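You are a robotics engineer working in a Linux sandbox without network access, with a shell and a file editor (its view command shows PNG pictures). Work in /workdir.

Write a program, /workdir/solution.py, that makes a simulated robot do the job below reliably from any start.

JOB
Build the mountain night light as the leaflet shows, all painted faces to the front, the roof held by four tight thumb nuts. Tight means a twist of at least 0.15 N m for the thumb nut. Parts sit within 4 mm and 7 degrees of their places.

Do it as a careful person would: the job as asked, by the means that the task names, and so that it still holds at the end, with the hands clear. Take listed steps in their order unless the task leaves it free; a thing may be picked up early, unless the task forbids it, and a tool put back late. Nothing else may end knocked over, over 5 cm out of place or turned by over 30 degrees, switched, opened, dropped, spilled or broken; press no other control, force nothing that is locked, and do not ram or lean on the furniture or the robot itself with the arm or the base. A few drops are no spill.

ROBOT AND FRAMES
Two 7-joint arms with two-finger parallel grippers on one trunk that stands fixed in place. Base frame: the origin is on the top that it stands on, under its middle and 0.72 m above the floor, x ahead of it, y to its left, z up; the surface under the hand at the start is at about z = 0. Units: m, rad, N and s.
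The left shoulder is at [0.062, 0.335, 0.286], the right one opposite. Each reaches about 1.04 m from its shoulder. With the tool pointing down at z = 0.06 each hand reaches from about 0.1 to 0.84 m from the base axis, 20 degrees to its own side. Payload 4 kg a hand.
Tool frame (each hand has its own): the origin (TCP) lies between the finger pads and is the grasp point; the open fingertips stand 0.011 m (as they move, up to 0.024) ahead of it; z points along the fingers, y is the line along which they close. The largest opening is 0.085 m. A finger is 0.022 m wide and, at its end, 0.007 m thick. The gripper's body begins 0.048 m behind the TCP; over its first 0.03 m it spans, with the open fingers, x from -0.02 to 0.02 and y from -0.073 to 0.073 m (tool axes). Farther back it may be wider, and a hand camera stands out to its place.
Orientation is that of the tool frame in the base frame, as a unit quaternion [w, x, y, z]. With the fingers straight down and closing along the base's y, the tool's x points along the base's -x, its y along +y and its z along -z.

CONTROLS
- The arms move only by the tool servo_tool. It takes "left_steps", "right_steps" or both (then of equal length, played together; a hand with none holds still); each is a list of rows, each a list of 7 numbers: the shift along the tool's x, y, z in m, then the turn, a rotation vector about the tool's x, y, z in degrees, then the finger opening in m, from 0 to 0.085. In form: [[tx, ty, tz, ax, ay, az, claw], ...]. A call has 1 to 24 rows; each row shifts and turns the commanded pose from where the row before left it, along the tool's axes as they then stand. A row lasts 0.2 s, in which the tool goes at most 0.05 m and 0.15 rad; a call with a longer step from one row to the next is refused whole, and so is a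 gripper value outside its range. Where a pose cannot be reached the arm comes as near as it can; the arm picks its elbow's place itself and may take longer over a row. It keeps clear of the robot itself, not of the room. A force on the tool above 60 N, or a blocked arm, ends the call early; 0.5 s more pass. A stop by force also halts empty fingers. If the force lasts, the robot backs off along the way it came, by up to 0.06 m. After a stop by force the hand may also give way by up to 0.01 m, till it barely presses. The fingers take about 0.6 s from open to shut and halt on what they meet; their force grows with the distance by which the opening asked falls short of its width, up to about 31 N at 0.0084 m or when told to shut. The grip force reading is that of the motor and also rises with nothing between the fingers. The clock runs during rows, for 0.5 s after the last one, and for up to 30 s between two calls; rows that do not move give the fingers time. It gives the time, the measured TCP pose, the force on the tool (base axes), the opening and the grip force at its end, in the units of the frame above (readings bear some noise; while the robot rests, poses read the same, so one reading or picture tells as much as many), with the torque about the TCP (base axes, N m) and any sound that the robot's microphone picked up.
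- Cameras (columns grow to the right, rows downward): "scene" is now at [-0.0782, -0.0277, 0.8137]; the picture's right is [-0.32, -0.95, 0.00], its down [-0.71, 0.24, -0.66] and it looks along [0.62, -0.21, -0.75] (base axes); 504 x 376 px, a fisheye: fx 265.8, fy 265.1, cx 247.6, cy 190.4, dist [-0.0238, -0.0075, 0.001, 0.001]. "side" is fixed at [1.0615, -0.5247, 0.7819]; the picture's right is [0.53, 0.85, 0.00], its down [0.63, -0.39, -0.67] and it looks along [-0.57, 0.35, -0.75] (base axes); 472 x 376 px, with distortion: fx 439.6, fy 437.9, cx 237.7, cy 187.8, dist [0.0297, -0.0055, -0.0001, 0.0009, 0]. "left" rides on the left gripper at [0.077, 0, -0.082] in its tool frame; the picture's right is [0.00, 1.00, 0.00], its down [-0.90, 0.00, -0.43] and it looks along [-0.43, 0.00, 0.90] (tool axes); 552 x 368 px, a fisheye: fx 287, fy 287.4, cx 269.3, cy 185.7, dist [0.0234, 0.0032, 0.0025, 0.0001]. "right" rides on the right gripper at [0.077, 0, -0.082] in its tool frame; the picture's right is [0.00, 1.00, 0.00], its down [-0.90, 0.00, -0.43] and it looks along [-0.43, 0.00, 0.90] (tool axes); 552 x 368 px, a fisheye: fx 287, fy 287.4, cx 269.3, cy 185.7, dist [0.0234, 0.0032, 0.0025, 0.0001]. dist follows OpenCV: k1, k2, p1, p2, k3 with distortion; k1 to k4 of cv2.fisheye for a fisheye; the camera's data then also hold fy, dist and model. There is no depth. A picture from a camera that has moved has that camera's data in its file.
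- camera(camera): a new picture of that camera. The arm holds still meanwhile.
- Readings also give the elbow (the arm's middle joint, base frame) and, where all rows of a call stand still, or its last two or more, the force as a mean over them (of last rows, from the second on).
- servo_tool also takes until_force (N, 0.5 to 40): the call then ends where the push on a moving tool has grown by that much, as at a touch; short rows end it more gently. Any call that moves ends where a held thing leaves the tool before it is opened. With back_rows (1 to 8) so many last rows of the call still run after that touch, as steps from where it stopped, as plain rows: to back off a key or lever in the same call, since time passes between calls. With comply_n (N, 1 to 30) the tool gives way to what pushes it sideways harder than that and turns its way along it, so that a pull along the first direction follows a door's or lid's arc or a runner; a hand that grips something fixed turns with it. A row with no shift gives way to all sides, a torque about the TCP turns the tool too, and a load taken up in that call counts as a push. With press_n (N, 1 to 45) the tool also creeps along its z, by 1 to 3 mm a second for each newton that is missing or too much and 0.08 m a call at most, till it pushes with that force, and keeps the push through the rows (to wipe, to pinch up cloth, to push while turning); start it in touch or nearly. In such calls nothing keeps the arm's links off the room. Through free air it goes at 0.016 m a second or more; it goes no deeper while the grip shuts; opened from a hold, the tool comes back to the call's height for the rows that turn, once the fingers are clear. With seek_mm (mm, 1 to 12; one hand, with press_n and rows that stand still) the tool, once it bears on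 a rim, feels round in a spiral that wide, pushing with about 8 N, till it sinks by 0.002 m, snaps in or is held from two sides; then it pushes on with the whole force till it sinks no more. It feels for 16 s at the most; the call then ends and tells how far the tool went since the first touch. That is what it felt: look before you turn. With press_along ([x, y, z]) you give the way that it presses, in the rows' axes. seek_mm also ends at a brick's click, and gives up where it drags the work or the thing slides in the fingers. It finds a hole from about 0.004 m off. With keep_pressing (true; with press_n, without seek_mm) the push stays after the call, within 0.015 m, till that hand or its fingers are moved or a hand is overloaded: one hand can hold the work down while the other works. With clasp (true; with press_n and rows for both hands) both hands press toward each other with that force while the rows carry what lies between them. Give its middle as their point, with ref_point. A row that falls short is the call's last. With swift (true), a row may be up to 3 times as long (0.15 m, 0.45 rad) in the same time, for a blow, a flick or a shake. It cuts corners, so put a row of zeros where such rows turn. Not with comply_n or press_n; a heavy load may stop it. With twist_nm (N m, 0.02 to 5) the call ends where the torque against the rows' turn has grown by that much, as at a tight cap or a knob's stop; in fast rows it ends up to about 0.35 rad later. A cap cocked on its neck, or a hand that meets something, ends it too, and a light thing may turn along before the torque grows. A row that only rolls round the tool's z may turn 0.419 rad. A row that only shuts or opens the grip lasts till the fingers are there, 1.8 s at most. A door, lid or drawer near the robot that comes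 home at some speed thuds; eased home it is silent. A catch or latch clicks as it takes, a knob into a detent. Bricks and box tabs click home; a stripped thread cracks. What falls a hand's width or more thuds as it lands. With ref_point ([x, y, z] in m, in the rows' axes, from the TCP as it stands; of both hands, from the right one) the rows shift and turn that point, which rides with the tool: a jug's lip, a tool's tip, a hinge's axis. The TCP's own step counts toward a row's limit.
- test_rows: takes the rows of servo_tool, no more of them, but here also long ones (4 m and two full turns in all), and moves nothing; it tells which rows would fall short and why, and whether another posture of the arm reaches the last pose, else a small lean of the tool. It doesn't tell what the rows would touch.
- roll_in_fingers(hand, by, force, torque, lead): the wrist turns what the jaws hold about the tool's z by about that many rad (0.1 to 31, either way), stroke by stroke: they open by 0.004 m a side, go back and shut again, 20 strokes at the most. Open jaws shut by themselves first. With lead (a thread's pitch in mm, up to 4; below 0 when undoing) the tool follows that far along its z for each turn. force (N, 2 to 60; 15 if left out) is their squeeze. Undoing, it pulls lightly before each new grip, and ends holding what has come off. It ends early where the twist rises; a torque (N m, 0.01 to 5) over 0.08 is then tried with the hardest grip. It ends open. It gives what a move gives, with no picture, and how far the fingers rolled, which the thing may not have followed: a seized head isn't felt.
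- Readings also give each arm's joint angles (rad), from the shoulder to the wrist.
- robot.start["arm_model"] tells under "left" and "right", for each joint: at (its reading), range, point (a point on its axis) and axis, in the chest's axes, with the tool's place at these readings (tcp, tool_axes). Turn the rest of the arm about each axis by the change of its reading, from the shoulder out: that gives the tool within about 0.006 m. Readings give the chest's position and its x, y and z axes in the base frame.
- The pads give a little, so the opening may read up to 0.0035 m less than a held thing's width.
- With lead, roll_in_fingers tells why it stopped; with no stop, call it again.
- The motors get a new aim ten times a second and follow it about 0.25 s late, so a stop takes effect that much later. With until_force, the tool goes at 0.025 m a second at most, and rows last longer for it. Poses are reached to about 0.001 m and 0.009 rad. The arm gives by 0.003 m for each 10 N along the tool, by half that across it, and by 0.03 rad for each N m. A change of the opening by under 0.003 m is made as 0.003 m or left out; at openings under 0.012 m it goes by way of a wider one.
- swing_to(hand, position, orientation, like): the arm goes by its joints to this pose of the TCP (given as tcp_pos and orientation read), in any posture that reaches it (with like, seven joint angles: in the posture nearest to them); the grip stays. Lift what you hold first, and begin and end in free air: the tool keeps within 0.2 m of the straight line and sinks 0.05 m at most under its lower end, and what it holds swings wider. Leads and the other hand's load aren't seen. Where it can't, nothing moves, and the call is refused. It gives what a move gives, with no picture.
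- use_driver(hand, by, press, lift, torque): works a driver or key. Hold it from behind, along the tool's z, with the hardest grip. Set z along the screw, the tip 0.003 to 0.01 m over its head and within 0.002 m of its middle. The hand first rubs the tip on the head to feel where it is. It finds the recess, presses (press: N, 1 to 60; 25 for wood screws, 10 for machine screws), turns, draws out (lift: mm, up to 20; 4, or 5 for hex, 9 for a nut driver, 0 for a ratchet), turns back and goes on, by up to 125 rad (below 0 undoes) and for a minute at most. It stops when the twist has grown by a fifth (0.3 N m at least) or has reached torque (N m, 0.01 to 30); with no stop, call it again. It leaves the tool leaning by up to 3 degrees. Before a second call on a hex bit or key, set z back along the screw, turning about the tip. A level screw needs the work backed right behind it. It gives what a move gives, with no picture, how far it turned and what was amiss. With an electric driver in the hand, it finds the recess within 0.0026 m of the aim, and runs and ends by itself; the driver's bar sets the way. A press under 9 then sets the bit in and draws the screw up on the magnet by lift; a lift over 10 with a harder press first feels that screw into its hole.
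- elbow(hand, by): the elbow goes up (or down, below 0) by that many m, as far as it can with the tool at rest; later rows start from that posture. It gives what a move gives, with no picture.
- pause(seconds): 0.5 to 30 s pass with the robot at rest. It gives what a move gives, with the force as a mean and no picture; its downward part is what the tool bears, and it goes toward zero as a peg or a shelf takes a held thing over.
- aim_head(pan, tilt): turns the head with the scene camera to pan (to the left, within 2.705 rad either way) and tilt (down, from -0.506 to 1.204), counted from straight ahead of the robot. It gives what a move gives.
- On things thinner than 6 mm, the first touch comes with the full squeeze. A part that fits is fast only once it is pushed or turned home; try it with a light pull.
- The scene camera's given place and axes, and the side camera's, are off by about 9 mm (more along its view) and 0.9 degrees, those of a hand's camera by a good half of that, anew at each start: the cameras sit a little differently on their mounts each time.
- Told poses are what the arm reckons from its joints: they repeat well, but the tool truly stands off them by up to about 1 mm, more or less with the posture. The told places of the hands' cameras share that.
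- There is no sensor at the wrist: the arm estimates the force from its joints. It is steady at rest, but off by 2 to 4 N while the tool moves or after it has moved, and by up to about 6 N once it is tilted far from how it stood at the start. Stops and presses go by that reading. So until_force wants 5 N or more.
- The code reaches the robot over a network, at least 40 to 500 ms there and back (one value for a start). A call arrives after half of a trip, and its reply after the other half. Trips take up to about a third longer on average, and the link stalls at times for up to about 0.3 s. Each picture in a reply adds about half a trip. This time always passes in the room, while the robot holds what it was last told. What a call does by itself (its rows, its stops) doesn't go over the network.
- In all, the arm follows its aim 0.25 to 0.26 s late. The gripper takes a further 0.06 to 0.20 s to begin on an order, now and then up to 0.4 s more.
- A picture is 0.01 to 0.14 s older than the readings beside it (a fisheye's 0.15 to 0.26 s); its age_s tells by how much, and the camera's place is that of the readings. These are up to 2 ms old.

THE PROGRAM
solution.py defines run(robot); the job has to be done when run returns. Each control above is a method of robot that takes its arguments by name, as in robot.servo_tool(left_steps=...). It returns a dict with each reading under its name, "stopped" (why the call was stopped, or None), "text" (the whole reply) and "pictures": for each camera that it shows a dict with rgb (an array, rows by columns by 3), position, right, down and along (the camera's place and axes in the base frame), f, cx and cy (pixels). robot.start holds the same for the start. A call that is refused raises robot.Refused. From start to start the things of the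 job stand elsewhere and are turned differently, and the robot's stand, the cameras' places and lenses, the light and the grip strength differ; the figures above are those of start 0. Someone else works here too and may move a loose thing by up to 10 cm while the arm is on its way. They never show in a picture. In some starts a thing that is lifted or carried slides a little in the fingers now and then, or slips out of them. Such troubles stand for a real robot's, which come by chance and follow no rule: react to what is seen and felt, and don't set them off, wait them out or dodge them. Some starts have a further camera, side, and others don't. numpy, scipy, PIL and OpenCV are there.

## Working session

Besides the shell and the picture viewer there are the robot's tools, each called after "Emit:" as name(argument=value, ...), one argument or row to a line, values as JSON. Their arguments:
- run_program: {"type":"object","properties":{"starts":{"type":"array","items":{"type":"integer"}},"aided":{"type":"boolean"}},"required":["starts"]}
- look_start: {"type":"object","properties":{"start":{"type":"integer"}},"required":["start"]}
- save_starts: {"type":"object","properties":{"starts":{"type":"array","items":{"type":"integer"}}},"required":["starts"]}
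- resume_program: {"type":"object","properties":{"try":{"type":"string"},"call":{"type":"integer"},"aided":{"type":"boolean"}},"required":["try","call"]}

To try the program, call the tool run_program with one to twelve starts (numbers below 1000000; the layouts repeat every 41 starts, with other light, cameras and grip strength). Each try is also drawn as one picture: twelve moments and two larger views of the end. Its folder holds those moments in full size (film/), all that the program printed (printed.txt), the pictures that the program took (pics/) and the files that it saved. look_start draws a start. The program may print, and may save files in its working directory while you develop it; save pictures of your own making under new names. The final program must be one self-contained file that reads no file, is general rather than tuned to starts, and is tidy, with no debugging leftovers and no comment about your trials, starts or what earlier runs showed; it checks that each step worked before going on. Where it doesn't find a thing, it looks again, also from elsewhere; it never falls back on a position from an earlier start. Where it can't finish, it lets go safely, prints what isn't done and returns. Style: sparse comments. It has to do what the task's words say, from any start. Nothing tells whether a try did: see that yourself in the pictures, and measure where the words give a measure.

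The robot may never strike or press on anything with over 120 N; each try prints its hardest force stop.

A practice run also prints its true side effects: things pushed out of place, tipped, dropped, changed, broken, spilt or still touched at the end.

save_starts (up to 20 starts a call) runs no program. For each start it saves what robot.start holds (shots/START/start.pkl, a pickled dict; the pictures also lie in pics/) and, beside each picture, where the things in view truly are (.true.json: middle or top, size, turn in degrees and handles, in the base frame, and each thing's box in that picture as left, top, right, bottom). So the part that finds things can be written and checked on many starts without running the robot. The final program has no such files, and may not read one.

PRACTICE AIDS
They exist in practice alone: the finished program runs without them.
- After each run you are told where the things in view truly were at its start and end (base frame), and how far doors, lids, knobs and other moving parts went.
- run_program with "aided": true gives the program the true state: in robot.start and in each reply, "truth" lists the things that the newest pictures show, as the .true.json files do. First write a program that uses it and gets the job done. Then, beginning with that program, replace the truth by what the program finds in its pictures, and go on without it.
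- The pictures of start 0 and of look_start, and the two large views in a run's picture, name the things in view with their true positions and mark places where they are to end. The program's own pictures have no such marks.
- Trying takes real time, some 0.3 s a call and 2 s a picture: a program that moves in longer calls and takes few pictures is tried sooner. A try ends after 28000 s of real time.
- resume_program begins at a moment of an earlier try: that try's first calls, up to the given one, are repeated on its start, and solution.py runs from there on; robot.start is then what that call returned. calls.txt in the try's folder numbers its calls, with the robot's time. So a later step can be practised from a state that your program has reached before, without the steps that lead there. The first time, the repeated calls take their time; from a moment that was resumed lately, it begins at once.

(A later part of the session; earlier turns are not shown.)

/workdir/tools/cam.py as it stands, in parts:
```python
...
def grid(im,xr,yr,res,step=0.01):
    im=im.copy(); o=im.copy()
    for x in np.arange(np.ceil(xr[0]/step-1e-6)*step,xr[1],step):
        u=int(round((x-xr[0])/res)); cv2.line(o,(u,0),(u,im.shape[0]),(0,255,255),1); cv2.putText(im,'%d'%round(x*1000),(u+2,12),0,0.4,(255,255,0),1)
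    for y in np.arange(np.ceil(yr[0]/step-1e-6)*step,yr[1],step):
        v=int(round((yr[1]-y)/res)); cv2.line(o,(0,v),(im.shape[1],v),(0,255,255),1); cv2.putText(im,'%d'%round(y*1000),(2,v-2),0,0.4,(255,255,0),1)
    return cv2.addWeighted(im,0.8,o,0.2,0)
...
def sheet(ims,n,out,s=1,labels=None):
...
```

View /workdir/view/a.png

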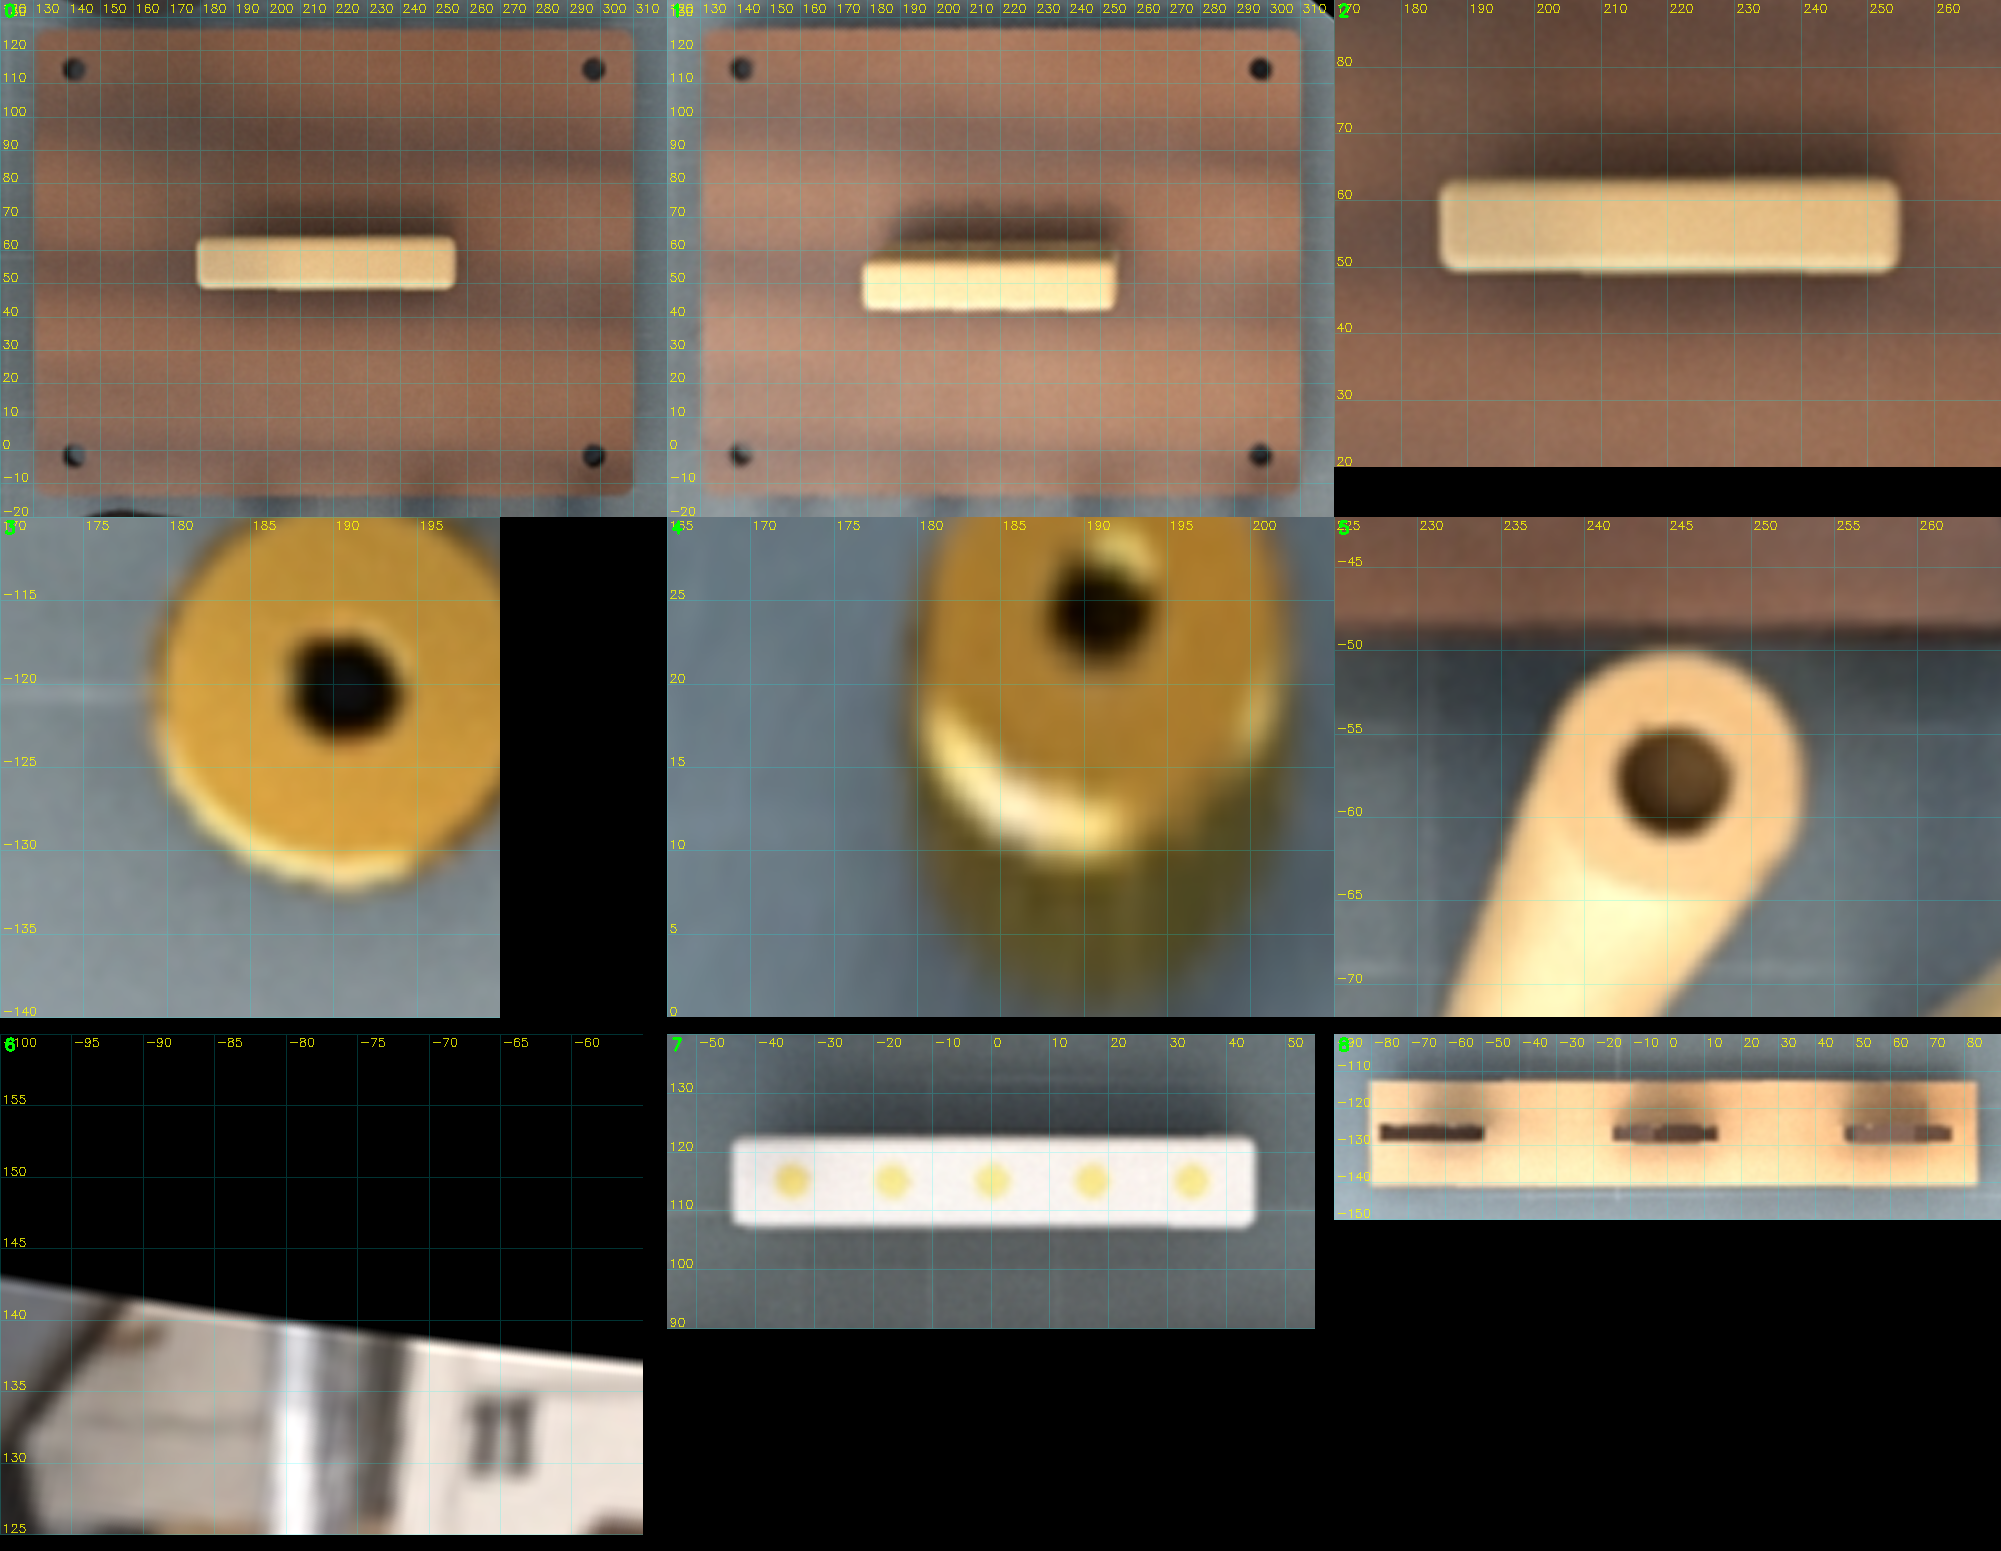

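```bash
cd /workdir
cat > src/10_core.py <<'E'
"""Builds the mountain night light in the leaflet's order."""
import cv2
import numpy as np
from scipy.ndimage import map_coordinates, maximum_filter
from scipy.optimize import least_squares
from scipy.spatial.transform import Rotation

MM = 0.001


class Trouble(Exception):
    """A step did not work."""


class Pose:
    def __init__(self, p=(0, 0, 0), R=None):
        self.p = np.array(p, float)
        self.R = np.eye(3) if R is None else np.array(R, float)

    def __mul__(self, other):
        return Pose(self.p + self.R @ other.p, self.R @ other.R)

    def __call__(self, points):
        return np.asarray(points, float) @ self.R.T + self.p

    def inv(self):
        return Pose(-self.R.T @ self.p, self.R.T)

    def raised(self, dz):
        return Pose(self.p + [0, 0, dz], self.R)

    def at_height(self, z):
        return Pose([self.p[0], self.p[1], z], self.R)

    @property
    def yaw(self):
        return float(np.degrees(np.arctan2(self.R[1, 0], self.R[0, 0])))


def rotvec(R):
    return Rotation.from_matrix(R).as_rotvec()


def place(x=0.0, y=0.0, z=0.0, yaw=0.0, pitch=0.0, roll=0.0):
    """A pose from millimetres and degrees."""
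    R = Rotation.from_euler("ZYX", [yaw, pitch, roll], degrees=True).as_matrix()
    return Pose(np.array([x, y, z]) * MM, R)


def nudge(v):
    """A small motion: three shifts in millimetres and a rotation vector in degrees."""
    return Pose(np.array(v[:3]) * MM, Rotation.from_rotvec(v[3:], degrees=True).as_matrix())


def apart(a, b):
    """The distance in millimetres and the angle in degrees between two poses."""
    return np.linalg.norm(a.p - b.p) / MM, np.degrees(np.linalg.norm(rotvec(a.R.T @ b.R)))


def wrap(angle, period=360.0):
    return (angle + period / 2) % period - period / 2


DOWN = place(roll=180)
TIP = 24.3
LENS = Pose([0.077, 0, -0.082], np.array([[0, 1, 0], [-0.9026, 0, -0.4304], [-0.4304, 0, 0.9026]]).T)


class Arm:
    """One arm. Rows are relative to the commanded pose, so that pose is tracked as `aim`."""

    def __init__(self, robot, side):
        self.robot, self.side = robot, side
        self.read(robot.start)
        self.claw = 0.085
        self.mount = Pose()
        self.resync()

    def read(self, reply):
        get = lambda name: reply[f"{self.side}_{name}"]
        w, x, y, z = get("orientation")
        self.pose = Pose(get("tcp_pos"), Rotation.from_quat([x, y, z, w]).as_matrix())
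        self.force = np.array(get("wrist_force"))
        self.joints = np.array(get("joint angles"))
        self.width = get("gripper_width") / MM
        self.reply = reply
        return reply

    def resync(self):
        self.aim, self.samples = self.pose, 0

    def settle(self):
        """Waits for rest and refines the estimate of the commanded pose."""
        self.read(self.robot.pause(seconds=0.5))
        self.samples = 1 if apart(self.aim, self.pose)[0] > 2.0 else min(self.samples + 1, 5)
        turn = Rotation.from_rotvec(rotvec(self.pose.R @ self.aim.R.T) / self.samples).as_matrix()
        self.aim = Pose(self.aim.p + (self.pose.p - self.aim.p) / self.samples, turn @ self.aim.R)

    def rows_to(self, goal, step=40.0, turn=8.0):
        start = self.aim
        spin = rotvec(start.R.T @ goal.R)
        distance, angle = apart(start, goal)
        n = max(1, int(np.ceil(max(distance / step, angle / turn) - 1e-6)))
        rows = []
        for i in range(n):
            R = start.R @ Rotation.from_rotvec(spin * i / n).as_matrix()
            rows.append([*(R.T @ (goal.p - start.p) / n), *np.degrees(spin / n), self.claw])
        self.aim = goal
        return rows

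    def send(self, rows, **options):
        """Plays rows and tells why they were stopped, if they were."""
        for i in range(0, len(rows), 24):
            steps = [[float(v) for v in row] for row in rows[i:i + 24]]
            stopped = self.read(self.robot.servo_tool(**{f"{self.side}_steps": steps}, **options))["stopped"]
            if stopped:
                self.resync()
                return stopped
        if "press_n" in options or "comply_n" in options:
            self.resync()
        return None

    def move(self, *goals, step=40.0, turn=8.0, **options):
        return self.send([row for goal in goals for row in self.rows_to(goal, step, turn)], **options)

    def still(self, count=1):
        return [[0, 0, 0, 0, 0, 0, self.claw]] * count

    def jaws(self, opening):
        self.claw = opening * MM
        return self.send(self.still(3))

    def roll(self, degrees):
        n = int(np.ceil(abs(degrees) / 22))
        self.aim = self.aim * place(yaw=degrees)
        return self.send([[0, 0, 0, 0, 0, degrees / n, self.claw]] * n)

    def look(self):
        self.settle()
        shot = Shot(self.robot.camera(camera=self.side)["pictures"][self.side], self.mount, self.width)
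        self.pose = shot.tool
        return shot
E
cat > src/20_vision.py <<'E'


WARM = (1.0, 0.0, -0.6)
LIGHT = (0.5, 0.4, 0.1)
BLUE = (0.0, 0.2, 0.8)


def unit(v):
    return v / np.maximum(np.linalg.norm(v, axis=-1, keepdims=True), 1e-12)


class Box:
    """Something that hides what lies behind it; its corners are in millimetres."""

    def __init__(self, pose, low, high):
        self.pose, self.low, self.high = pose, np.array(low) * MM, np.array(high) * MM

    def hides(self, eye, points):
        back = self.pose.inv()
        start = back(eye)
        way = back(points) - start
        way[abs(way) < 1e-12] = 1e-12
        a, b = (self.low - start) / way, (self.high - start) / way
        enter, leave = np.minimum(a, b).max(1), np.maximum(a, b).min(1)
        return (enter < leave) & (enter < 1) & (leave > 0)


class Shot:
    """A picture from a hand camera, whose true place differs from the told one by `mount`."""

    def __init__(self, picture, mount, opening):
        axes = Rotation.from_matrix(np.array([picture["right"], picture["down"], picture["along"]]).T)
        self.told = Pose(picture["position"], axes.as_matrix())
        self.eye = self.told * mount
        self.tool = self.told * Pose(LENS.p, Rotation.from_matrix(LENS.R).as_matrix()).inv()
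        self.rgb = np.asarray(picture["rgb"], np.float32)
        self.focal = np.array([picture["f"], picture.get("fy", picture["f"])])
        self.centre = np.array([picture["cx"], picture["cy"]])
        self.dist = np.array(picture.get("dist", np.zeros(4)), float)
        self.opening = opening
        self.channels = {}
        self.blockers = self.fingers()

    def fingers(self):
        half = self.opening / 2
        tip = 11.0 + 57.15 * (np.sqrt(1 - ((half - 5.7) / 57.15) ** 2) - 0.762)
        boxes = [Box(self.tool, (-22, -76, -80), (22, 76, -40))]
        for side in (self.tool, self.tool * place(yaw=180)):
            boxes += [Box(side, (-12.5, half - 1, tip - 40), (12.5, half + 15, tip + 1.5)),
                      Box(side, (-21, half - 1, -60), (21, half + 34, tip - 36)),
                      Box(side, (-15, half + 20, -60), (15, 76, tip - 46))]
        return boxes

    def channel(self, mix):
        if mix not in self.channels:
            self.channels[mix] = self.rgb @ np.array(mix, np.float32)
        return self.channels[mix]

    def project(self, points, eye=None):
        eye = eye or self.eye
        q = (points - eye.p) @ eye.R
        r = np.hypot(q[..., 0], q[..., 1])
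        theta = np.arctan2(r, q[..., 2])
        t, k = theta * theta, self.dist
        scale = theta * (1 + t * (k[0] + t * (k[1] + t * (k[2] + t * k[3])))) / np.maximum(r, 1e-12)
        return q[..., :2] * scale[..., None] * self.focal + self.centre

    def sees(self, points, blockers=()):
        uv = self.project(points)
        height, width = self.rgb.shape[:2]
        ok = (uv > 4).all(1) & (uv < [width - 5, height - 5]).all(1)
        for box in [*self.blockers, *blockers]:
            ok &= ~box.hides(self.eye.p, points)
        return ok

    def sample(self, mix, uv):
        return map_coordinates(self.channel(mix), [uv[..., 1], uv[..., 0]], order=1, mode="nearest")

    def colours(self, points):
        uv = self.project(points)
        return np.stack([self.sample(tuple(row), uv) for row in np.eye(3)], -1)


class Edges:
    """Points on a thing's edges, with the direction along each edge and the one in which `mix` grows."""

    def __init__(self, mix, points, along, up, reach):
        self.mix, self.points, self.along, self.up, self.reach = mix, points, along, up, reach


def rectangle(mix, x, y, z, length, width, dark=False, spacing=2.0, margin=1.3):
    points, along, up = [], [], []
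    for normal, depth, span in (((1, 0), length, width), ((-1, 0), length, width),
                                ((0, 1), width, length), ((0, -1), width, length)):
        n = np.array([*normal, 0.0])
        t = np.array([-n[1], n[0], 0.0])
        count = max(2, int((span - 2 * margin) / spacing))
        for s in np.linspace(margin - span / 2, span / 2 - margin, count):
            points.append(np.array([x, y, z]) + n * depth / 2 + t * s)
            along.append(t)
            up.append(n if dark else -n)
    return Edges(mix, np.array(points) * MM, np.array(along), np.array(up), min(length, width))


def circle(mix, x, y, z, diameter, dark=False, count=24):
    a = np.arange(count) * 2 * np.pi / count
    n = np.c_[np.cos(a), np.sin(a), 0 * a]
    points = np.array([x, y, z]) + n * diameter / 2
    return Edges(mix, points * MM, np.c_[-n[:, 1], n[:, 0], 0 * a], n if dark else -n, diameter)


class Match:
    """Where the edges of a model were found in one shot."""

    def __init__(self, shot, model, pose, reach, blockers=(), contrast=9.0):
        self.shot = shot
        parts = []
        for index, edges in enumerate(model):
            world = pose(edges.points)
            seen = shot.sees(world, blockers)
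            if not seen.any():
                continue
            world = world[seen]
            uv = shot.project(world)
            along = unit(shot.project(world + edges.along[seen] @ pose.R.T * 1e-4) - uv)
            up = shot.project(world + edges.up[seen] @ pose.R.T * 1e-4) - uv
            normal = np.c_[along[:, 1], -along[:, 0]]
            normal *= np.sign((normal * up).sum(1))[:, None]
            steps = np.arange(-reach - 1.25, reach + 1.3, 0.25)
            line = uv[:, None] + normal[:, None] * steps[None, :, None]
            profile = sum(shot.sample(edges.mix, line + d * along[:, None]) for d in (-0.7, 0.0, 0.7)) / 3
            rise, offsets = profile[:, 6:] - profile[:, :-6], steps[3:-3]
            peak = (rise * np.exp(-0.5 * (offsets / (1.2 * reach)) ** 2)).argmax(1).clip(2, len(offsets) - 3)
            row = np.arange(len(peak))
            for _ in range(2):
                peak = (peak + np.sign(rise[row, peak + 1] - rise[row, peak - 1]).astype(int)
                        * (np.maximum(rise[row, peak + 1], rise[row, peak - 1]) > rise[row, peak])
                        ).clip(2, len(offsets) - 3)
            a, b, c = rise[row, peak - 2], rise[row, peak], rise[row, peak + 2]
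            offset = offsets[peak] + 0.5 * np.clip(0.5 * (a - c) / np.minimum(a - 2 * b + c, -1e-6), -1, 1)
            found = (b > contrast) & (abs(offset) < reach - 0.1)
            parts.append((edges.points[seen], uv + normal * offset[:, None], normal, found, np.full(len(uv), index)))
        if not parts:
            parts = [(np.zeros((0, 3)), np.zeros((0, 2)), np.zeros((0, 2)), np.zeros(0, bool), np.zeros(0, int))]
        points, uv, normal, found, group = (np.concatenate(column) for column in zip(*parts))
        self.expected = np.bincount(group, minlength=len(model))
        self.points, self.uv, self.normal, self.group = points[found], uv[found], normal[found], group[found]

    def errors(self, pose, eye=None):
        return ((self.shot.project(pose(self.points), eye) - self.uv) * self.normal).sum(1)


class Fit:
    """The pose that lays a model on its edges. `freedom` is the doubt about each of nudge()'s six numbers."""

    def __init__(self, shots, model, guess, freedom, blockers=(), reaches=(4, 2.5, 1.8)):
        free = np.flatnonzero(freedom)
        doubt = np.array(freedom, float)[free]
        x = np.zeros(len(free) + len(model))

        def pose_of(x):
            v = np.zeros(6)
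            v[free] = x[:len(free)]
            return guess * nudge(v)

        def errors(x):
            pose = pose_of(x)
            return np.concatenate([m.errors(pose) - x[len(free):][m.group] for m in matches])

        for reach in reaches:
            matches = [Match(shot, model, pose_of(x), reach, blockers) for shot in shots]
            for _ in range(3):
                e = errors(x)
                weight = 1 / (1 + (e / (0.25 * reach)) ** 2) / 0.4 ** 2
                slope = np.array([(errors(x + d) - e) / 0.01 for d in np.eye(len(x))[:len(free)] * 0.01]).T
                groups = np.concatenate([m.group for m in matches])
                J = np.c_[slope.reshape(len(e), len(free)), -np.eye(len(model))[groups]]
                prior = np.r_[doubt, np.full(len(model), 0.15)] ** -2.0
                normal = J.T @ (J * weight[:, None]) + np.diag(prior)
                x = x - np.linalg.solve(normal, J.T @ (weight * e) + prior * x)
        self.pose, self.matches = pose_of(x), matches
        self.spread = np.zeros(6)
        self.spread[free] = np.sqrt(np.diag(np.linalg.inv(normal)))[:len(free)]
        self.good = np.bincount(groups[abs(errors(x)) < 0.8], minlength=len(model))
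        self.expected = sum(m.expected for m in matches)
        self.share = self.good.sum() / max(self.expected.sum(), 1)


def candidates(shots, model, around, radius, yaws, count=3, blockers=(), cell=1.5):
    """The best upright poses of a model within `radius` mm of `around`, by the slopes of its level edges."""
    size = max(np.linalg.norm(edges.points[:, :2], axis=1).max() for edges in model) / MM
    border = int(size / cell) + 3
    half = int(radius / cell) + border
    ticks = np.arange(-half, half + 1) * cell * MM
    x, y = np.meshgrid(ticks, ticks)
    layers = {}
    for edges in model:
        layers.setdefault((edges.mix, round(edges.points[0, 2], 4)), []).append(edges)
    slopes = {}
    for mix, z in layers:
        points = around(np.c_[x.ravel(), y.ravel(), np.full(x.size, z)])
        total, seen = np.zeros((2, *x.shape), np.float32), np.zeros(x.shape, np.float32)
        for shot in shots:
            visible = shot.sees(points, blockers).reshape(x.shape)
            flat = cv2.GaussianBlur(shot.sample(mix, shot.project(points)).reshape(x.shape), (0, 0), 0.7)
            slope = np.array([cv2.Sobel(flat, cv2.CV_32F, 1, 0), cv2.Sobel(flat, cv2.CV_32F, 0, 1)]) / 8
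            total += slope / (np.hypot(*slope) + 5.0) * visible
            seen += visible
        slopes[mix, z] = total / np.maximum(seen, max(1.0, len(shots) / 2))
    scores = []
    for yaw in yaws:
        R = place(yaw=yaw).R
        score = 0
        for key, group in layers.items():
            spot = np.rint(np.concatenate([e.points for e in group]) @ R.T / (cell * MM)).astype(int) + border
            up = np.concatenate([e.up for e in group]) @ R.T
            for axis in (0, 1):
                kernel = np.zeros((2 * border + 1,) * 2, np.float32)
                np.add.at(kernel, (spot[:, 1], spot[:, 0]), up[:, axis])
                score = score + cv2.matchTemplate(slopes[key][axis], kernel, cv2.TM_CCORR)
        scores.append(score / sum(len(edges.points) for edges in model))
    best, which = np.max(scores, 0), np.argmax(scores, 0)
    peaks = np.argwhere(best == maximum_filter(best, size=int(8 / cell) * 2 + 1))
    peaks = sorted(peaks, key=lambda ij: -best[ij[0], ij[1]])[:count]
    middle = half - border
    return [(best[i, j], around * place((j - middle) * cell, (i - middle) * cell, 0, yaws[which[i, j]]))
            for i, j in peaks]


def calibrate(shots, model, guesses, height):
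    """Finds the camera's place on its mount and the model's pose from shots taken with the wrist turned."""
    start = guesses[0]
    doubt = np.r_[6, 6, 6, 0.6, 0.6, 0.6, 50, 50, 0.5, 10, 0.5, np.tile([0.3] * 3 + [0.05] * 3, len(shots))]
    start = start.at_height(height)

    def unpack(x):
        mount = nudge(x[:6])
        eyes = [shot.told * mount * nudge(v) for shot, v in zip(shots, x[11:].reshape(-1, 6))]
        return mount, start * place(*x[6:10]), eyes

    def residuals(x):
        _, pose, eyes = unpack(x)
        return np.concatenate([(m.errors(pose, eye) - x[10]) / 0.4 for m, eye in zip(matches, eyes)] + [x / doubt])

    matches = [Match(shot, model, guess, 2.0) for shot, guess in zip(shots, guesses)]
    x = least_squares(residuals, np.zeros(len(doubt)), x_scale=doubt, max_nfev=6).x
    for _ in range(2):
        _, pose, eyes = unpack(x)
        for shot, eye in zip(shots, eyes):
            shot.eye = eye
        matches = [Match(shot, model, pose, 1.8) for shot in shots]
        x = least_squares(residuals, x, x_scale=doubt, loss="soft_l1", max_nfev=8).x
    mount, pose, _ = unpack(x)
    for shot in shots:
        shot.eye = shot.told * mount
    return mount, pose, float(np.median(abs(residuals(x)))) * 0.4
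E
cat > src/30_kit.py <<'E'


# The kit, in millimetres. Each thing's frame has x along its length, y to the back and z up.
MAT_TOP, RACK_TOP, BASE_TOP = 8.0, 20.0, 34.0
TAB, SHEET = 11.5, 4.0
ROD_TOP = 116.0
RODS = [(-78, 58), (78, 58), (-78, -58), (78, -58)]
SLOTS = {"title plate": (0, -60, 50, 3.6), "pine": (-42, -39, 11, 3.6), "tent": (0, -39, 16, 3.6),
         "cabin": (40, -39, 20, 3.6), "forest": (0, -18, 62, 3.6), "hill": (0, 2, 74, 3.6),
         "mountain": (0, 22, 86, 3.6), "light bar": (0, 40.5, 90.5, 15.4), "sky": (0, 59, 98, 3.6),
         "left screen": (-78, 0, 3.6, 56), "right screen": (78, 0, 3.6, 56)}


def base_model(filled=(), rim=True):
    slots = [rectangle(LIGHT, x, y, 0, a, b, dark=True) for name, (x, y, a, b) in SLOTS.items() if name not in filled]
    return slots + ([rectangle(WARM, 0, 0, 0, 180, 140, spacing=3.0, margin=4.0)] if rim else [])
E
cat > tools/vt.py <<'E'
import sys,pickle,time,glob; sys.path.insert(0,'tools')
import cam
from cam import sheet,save,grid
import numpy as np
np.set_printoptions(suppress=True,precision=2,linewidth=170)
for f in sorted(glob.glob('src/[1-6]*.py')): exec(compile(open(f).read(),f,'exec'))
def show(p): return np.r_[p.p*1000,Rotation.from_matrix(p.R).as_euler('ZYX',degrees=True)].round(2)
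def draw(shot,model=None,pose=None,fit=None,s=2,blockers=(),box=None):
    im=cv2.resize(shot.rgb.astype(np.uint8),None,fx=s,fy=s,interpolation=cv2.INTER_CUBIC)
    def dot(uv,c):
        for u in uv:
            u=(u+.5)*s-.5
            if abs(u).max()<1e4: cv2.circle(im,(int(round(u[0]*16)),int(round(u[1]*16))),10,c,-1,cv2.LINE_AA,4)
    if model is not None:
        for e in model:
            w=pose(e.points); ok=shot.sees(w,blockers); dot(shot.project(w[ok]),(0,255,0)); dot(shot.project(w[~ok]),(0,0,255))
    if fit is not None:
        for m in fit.matches:
            if m.shot is shot: dot(m.uv,(255,0,0))
    if box: im=im[box[1]*s:box[3]*s,box[0]*s:box[2]*s]
    return im
def flat(shot,pose,xr,yr,res=0.3,step=10):
    X,Y=np.meshgrid(np.arange(xr[0],xr[1],res),np.arange(yr[1],yr[0],-res))
    uv=shot.project(pose(np.dstack([X,Y,0*X])*MM)).astype(np.float32)
    im=cv2.remap(shot.rgb.astype(np.uint8),uv[...,0],uv[...,1],cv2.INTER_CUBIC)
    return grid(im,np.array(xr)*MM,np.array(yr)*MM,res*MM,step*MM) if step else im
E
python3 - <<'E'
exec(open('tools/vt.py').read())
S=pickle.load(open('runs/005_start0/shots.pkl','rb'))
sh=[Shot(s[1],Pose(),85) for s in S]
t=time.time()
c=candidates([sh[0]],base_model(rim=False),place(450,-100,34),250,np.arange(0,360,3.0))
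print([(round(s,2),show(p)) for s,p in c],time.time()-t)
M=base_model(rim=False)
for V in ([1,2,4,9],[0,1,4,9,3],[1,5,10,8,3],list(range(10))):
    t=time.time()
    for v in V: sh[v].eye=sh[v].told
    g=[Fit([sh[v]],M,candidates([sh[v]],M,c[0][1],15,np.arange(-3,3.1,1.5),1)[0][1],[5,5,8,2,2,3]) for v in V]
    mount,base,err=calibrate([sh[v] for v in V],M,[f.pose for f in g][:1]*0+[f.pose for f in g],0.034) if False else (None,None,None)
    print([round(f.share,2) for f in g]); 
    gs=[f.pose for f in g]
    import types
    mount,base,err=calibrate([sh[v] for v in V],M,gs,0.034)
    print(V,show(mount),show(base),err,time.time()-t)
E
```

```text
[(np.float32(0.78), array([ 510. , -170.5,   34. ,    3. ,    0. ,    0. ])), (np.float32(0.51), array([ 523.5, -169. ,   34. ,    3. ,    0. ,    0. ])), (np.float32(0.34), array([ 510., -187.,   34., -177.,    0.,    0.]))] 0.7950091361999512
[np.float64(1.0), np.float64(1.0), np.float64(1.0), np.float64(1.0)]
[1, 2, 4, 9] [-0.74 -1.74  1.21 -0.5   0.23  0.05] [ 511.8  -170.73   34.01    2.8     0.08   -0.15] 0.10969665482684593 0.6134974956512451
[np.float64(1.0), np.float64(1.0), np.float64(1.0), np.float64(1.0), np.float64(0.99)]
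[0, 1, 4, 9, 3] [-0.46 -1.47  0.95 -0.23  0.19  0.12] [ 511.92 -171.02   34.08    2.55   -0.17   -0.33] 0.11084550545587973 0.7584350109100342
[np.float64(1.0), np.float64(1.0), np.float64(1.0), np.float64(0.98), np.float64(0.99)]
[1, 5, 10, 8, 3] [-0.88 -1.63  0.94 -0.34  0.22  0.1 ] [ 511.81 -170.81   34.02    2.66    0.08   -0.15] 0.10778412445923413 0.7114531993865967
[np.float64(1.0), np.float64(1.0), np.float64(1.0), np.float64(0.99), np.float64(1.0), np.float64(1.0), np.float64(0.99), np.float64(1.0), np.float64(0.98), np.float64(1.0)]
[0, 1, 2, 3, 4, 5, 6, 7, 8, 9] [-0.62 -1.46  0.9  -0.07  0.21  0.11] [ 511.96 -171.     34.13    2.4    -0.17   -0.33] 0.10553338922978513 2.1501660346984863
```

```bash
cd /workdir; python3 - <<'E'
import re
s=open('src/20_vision.py').read()
s=s.replace("""    start = guesses[0]
    doubt =""","""    start = place(*guesses[0].p[:2] / MM, height, guesses[0].yaw)
    doubt =""").replace("    start = start.at_height(height)\n","")
open('src/20_vision.py','w').write(s)
E
python3 - <<'E'
exec(open('tools/vt.py').read())
S=pickle.load(open('runs/005_start0/shots.pkl','rb'))
sh=[Shot(s[1],Pose(),85) for s in S]
M=base_model(rim=False); b0=place(510,-170.5,34,3)
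for V in ([1,2,4,9],[0,1,4,9,3],[1,5,10,8,3],[0,2,4,11],list(range(12))):
    for v in V: sh[v].eye=sh[v].told
    g=[Fit([sh[v]],M,candidates([sh[v]],M,b0,15,np.arange(-3,3.1,1.5),1)[0][1],[5,5,8,2,2,3]).pose for v in V]
    mount,base,err=calibrate([sh[v] for v in V],M,g,34)
    print(V,show(mount),show(base),err)
sh=[Shot(s[1],mount,85) for s in S]
pickle.dump((mount.p,mount.R,base.p,base.R),open('cal5.pkl','wb'))
for v in range(12):
    f=Fit([sh[v]],base_model(),base,[3,3,0,0,0,1]); f2=Fit([sh[v]],base_model()[-1:],base,[3,3,0,0,0,1]); print(v,show(base.inv()*f.pose),round(f.share,2),show(base.inv()*f2.pose),round(f2.share,2))
ims=[flat(sh[v],base*place(-240,0,-14),(-90,90),(-160,150),0.45) for v in (15,27,28,29)]
sheet(ims,4,'view/a.png')
E
```

```text
[1, 2, 4, 9] [-0.55 -1.64  1.21 -0.54  0.17  0.09] [ 511.86 -170.58   34.      2.83    0.      0.  ] 0.10666934828986581
[0, 1, 4, 9, 3] [-0.2  -1.9   0.97 -0.44  0.08  0.03] [ 511.82 -170.61   34.05    2.72    0.      0.  ] 0.10998966099288848
[1, 5, 10, 8, 3] [-0.63 -1.51  0.95 -0.37  0.16  0.13] [ 511.83 -170.67   34.      2.68    0.      0.  ] 0.10587392663902369
[0, 2, 4, 11] [-0.38 -1.51  1.26 -0.32  0.13  0.1 ] [ 511.62 -170.64   33.93    2.62    0.      0.  ] 0.10864411808007819
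[0, 1, 2, 3, 4, 5, 6, 7, 8, 9, 10, 11] [-0.32 -1.49  1.16 -0.3   0.1   0.13] [ 511.8  -170.66   33.9     2.59    0.      0.  ] 0.10624483664348389
0 [ 0.24  0.21  0.   -0.01  0.    0.  ] 0.98 [0.47 0.28 0.   0.01 0.   0.  ] 0.94
1 [ 0.13  0.07  0.   -0.05  0.    0.  ] 0.99 [ 0.17  0.13  0.   -0.07  0.    0.  ] 0.95
2 [-0.03  0.23  0.   -0.01  0.    0.  ] 0.99 [-0.    0.31  0.   -0.01  0.    0.  ] 0.97
3 [ 0.08 -0.13  0.   -0.    0.    0.  ] 0.99 [ 0.1  -0.07  0.   -0.02  0.    0.  ] 0.97
4 [0.22 0.31 0.   0.01 0.   0.  ] 0.99 [ 0.26  0.55  0.   -0.05  0.    0.  ] 0.96
5 [ 0.19  0.02  0.   -0.01  0.    0.  ] 0.99 [ 0.21  0.29  0.   -0.02  0.    0.  ] 0.94
6 [ 0.04  0.05  0.   -0.01  0.    0.  ] 0.98 [ 0.1   0.14  0.   -0.05  0.    0.  ] 0.96
7 [ 0.28  0.13  0.   -0.01  0.    0.  ] 0.99 [ 0.3   0.22  0.   -0.02  0.    0.  ] 0.97
8 [-0.06  0.17  0.    0.01  0.    0.  ] 0.97 [-0.05  0.28  0.   -0.04  0.    0.  ] 0.96
9 [ 0.26  0.16  0.   -0.01  0.    0.  ] 0.99 [0.27 0.19 0.   0.02 0.   0.  ] 0.96
10 [-0.09  0.19  0.    0.    0.    0.  ] 0.97 [-0.02  0.38  0.   -0.    0.    0.  ] 0.9
11 [ 0.02  0.26  0.   -0.06  0.    0.  ] 0.92 [ 0.05  0.1   0.   -0.08  0.    0.  ] 0.85
```

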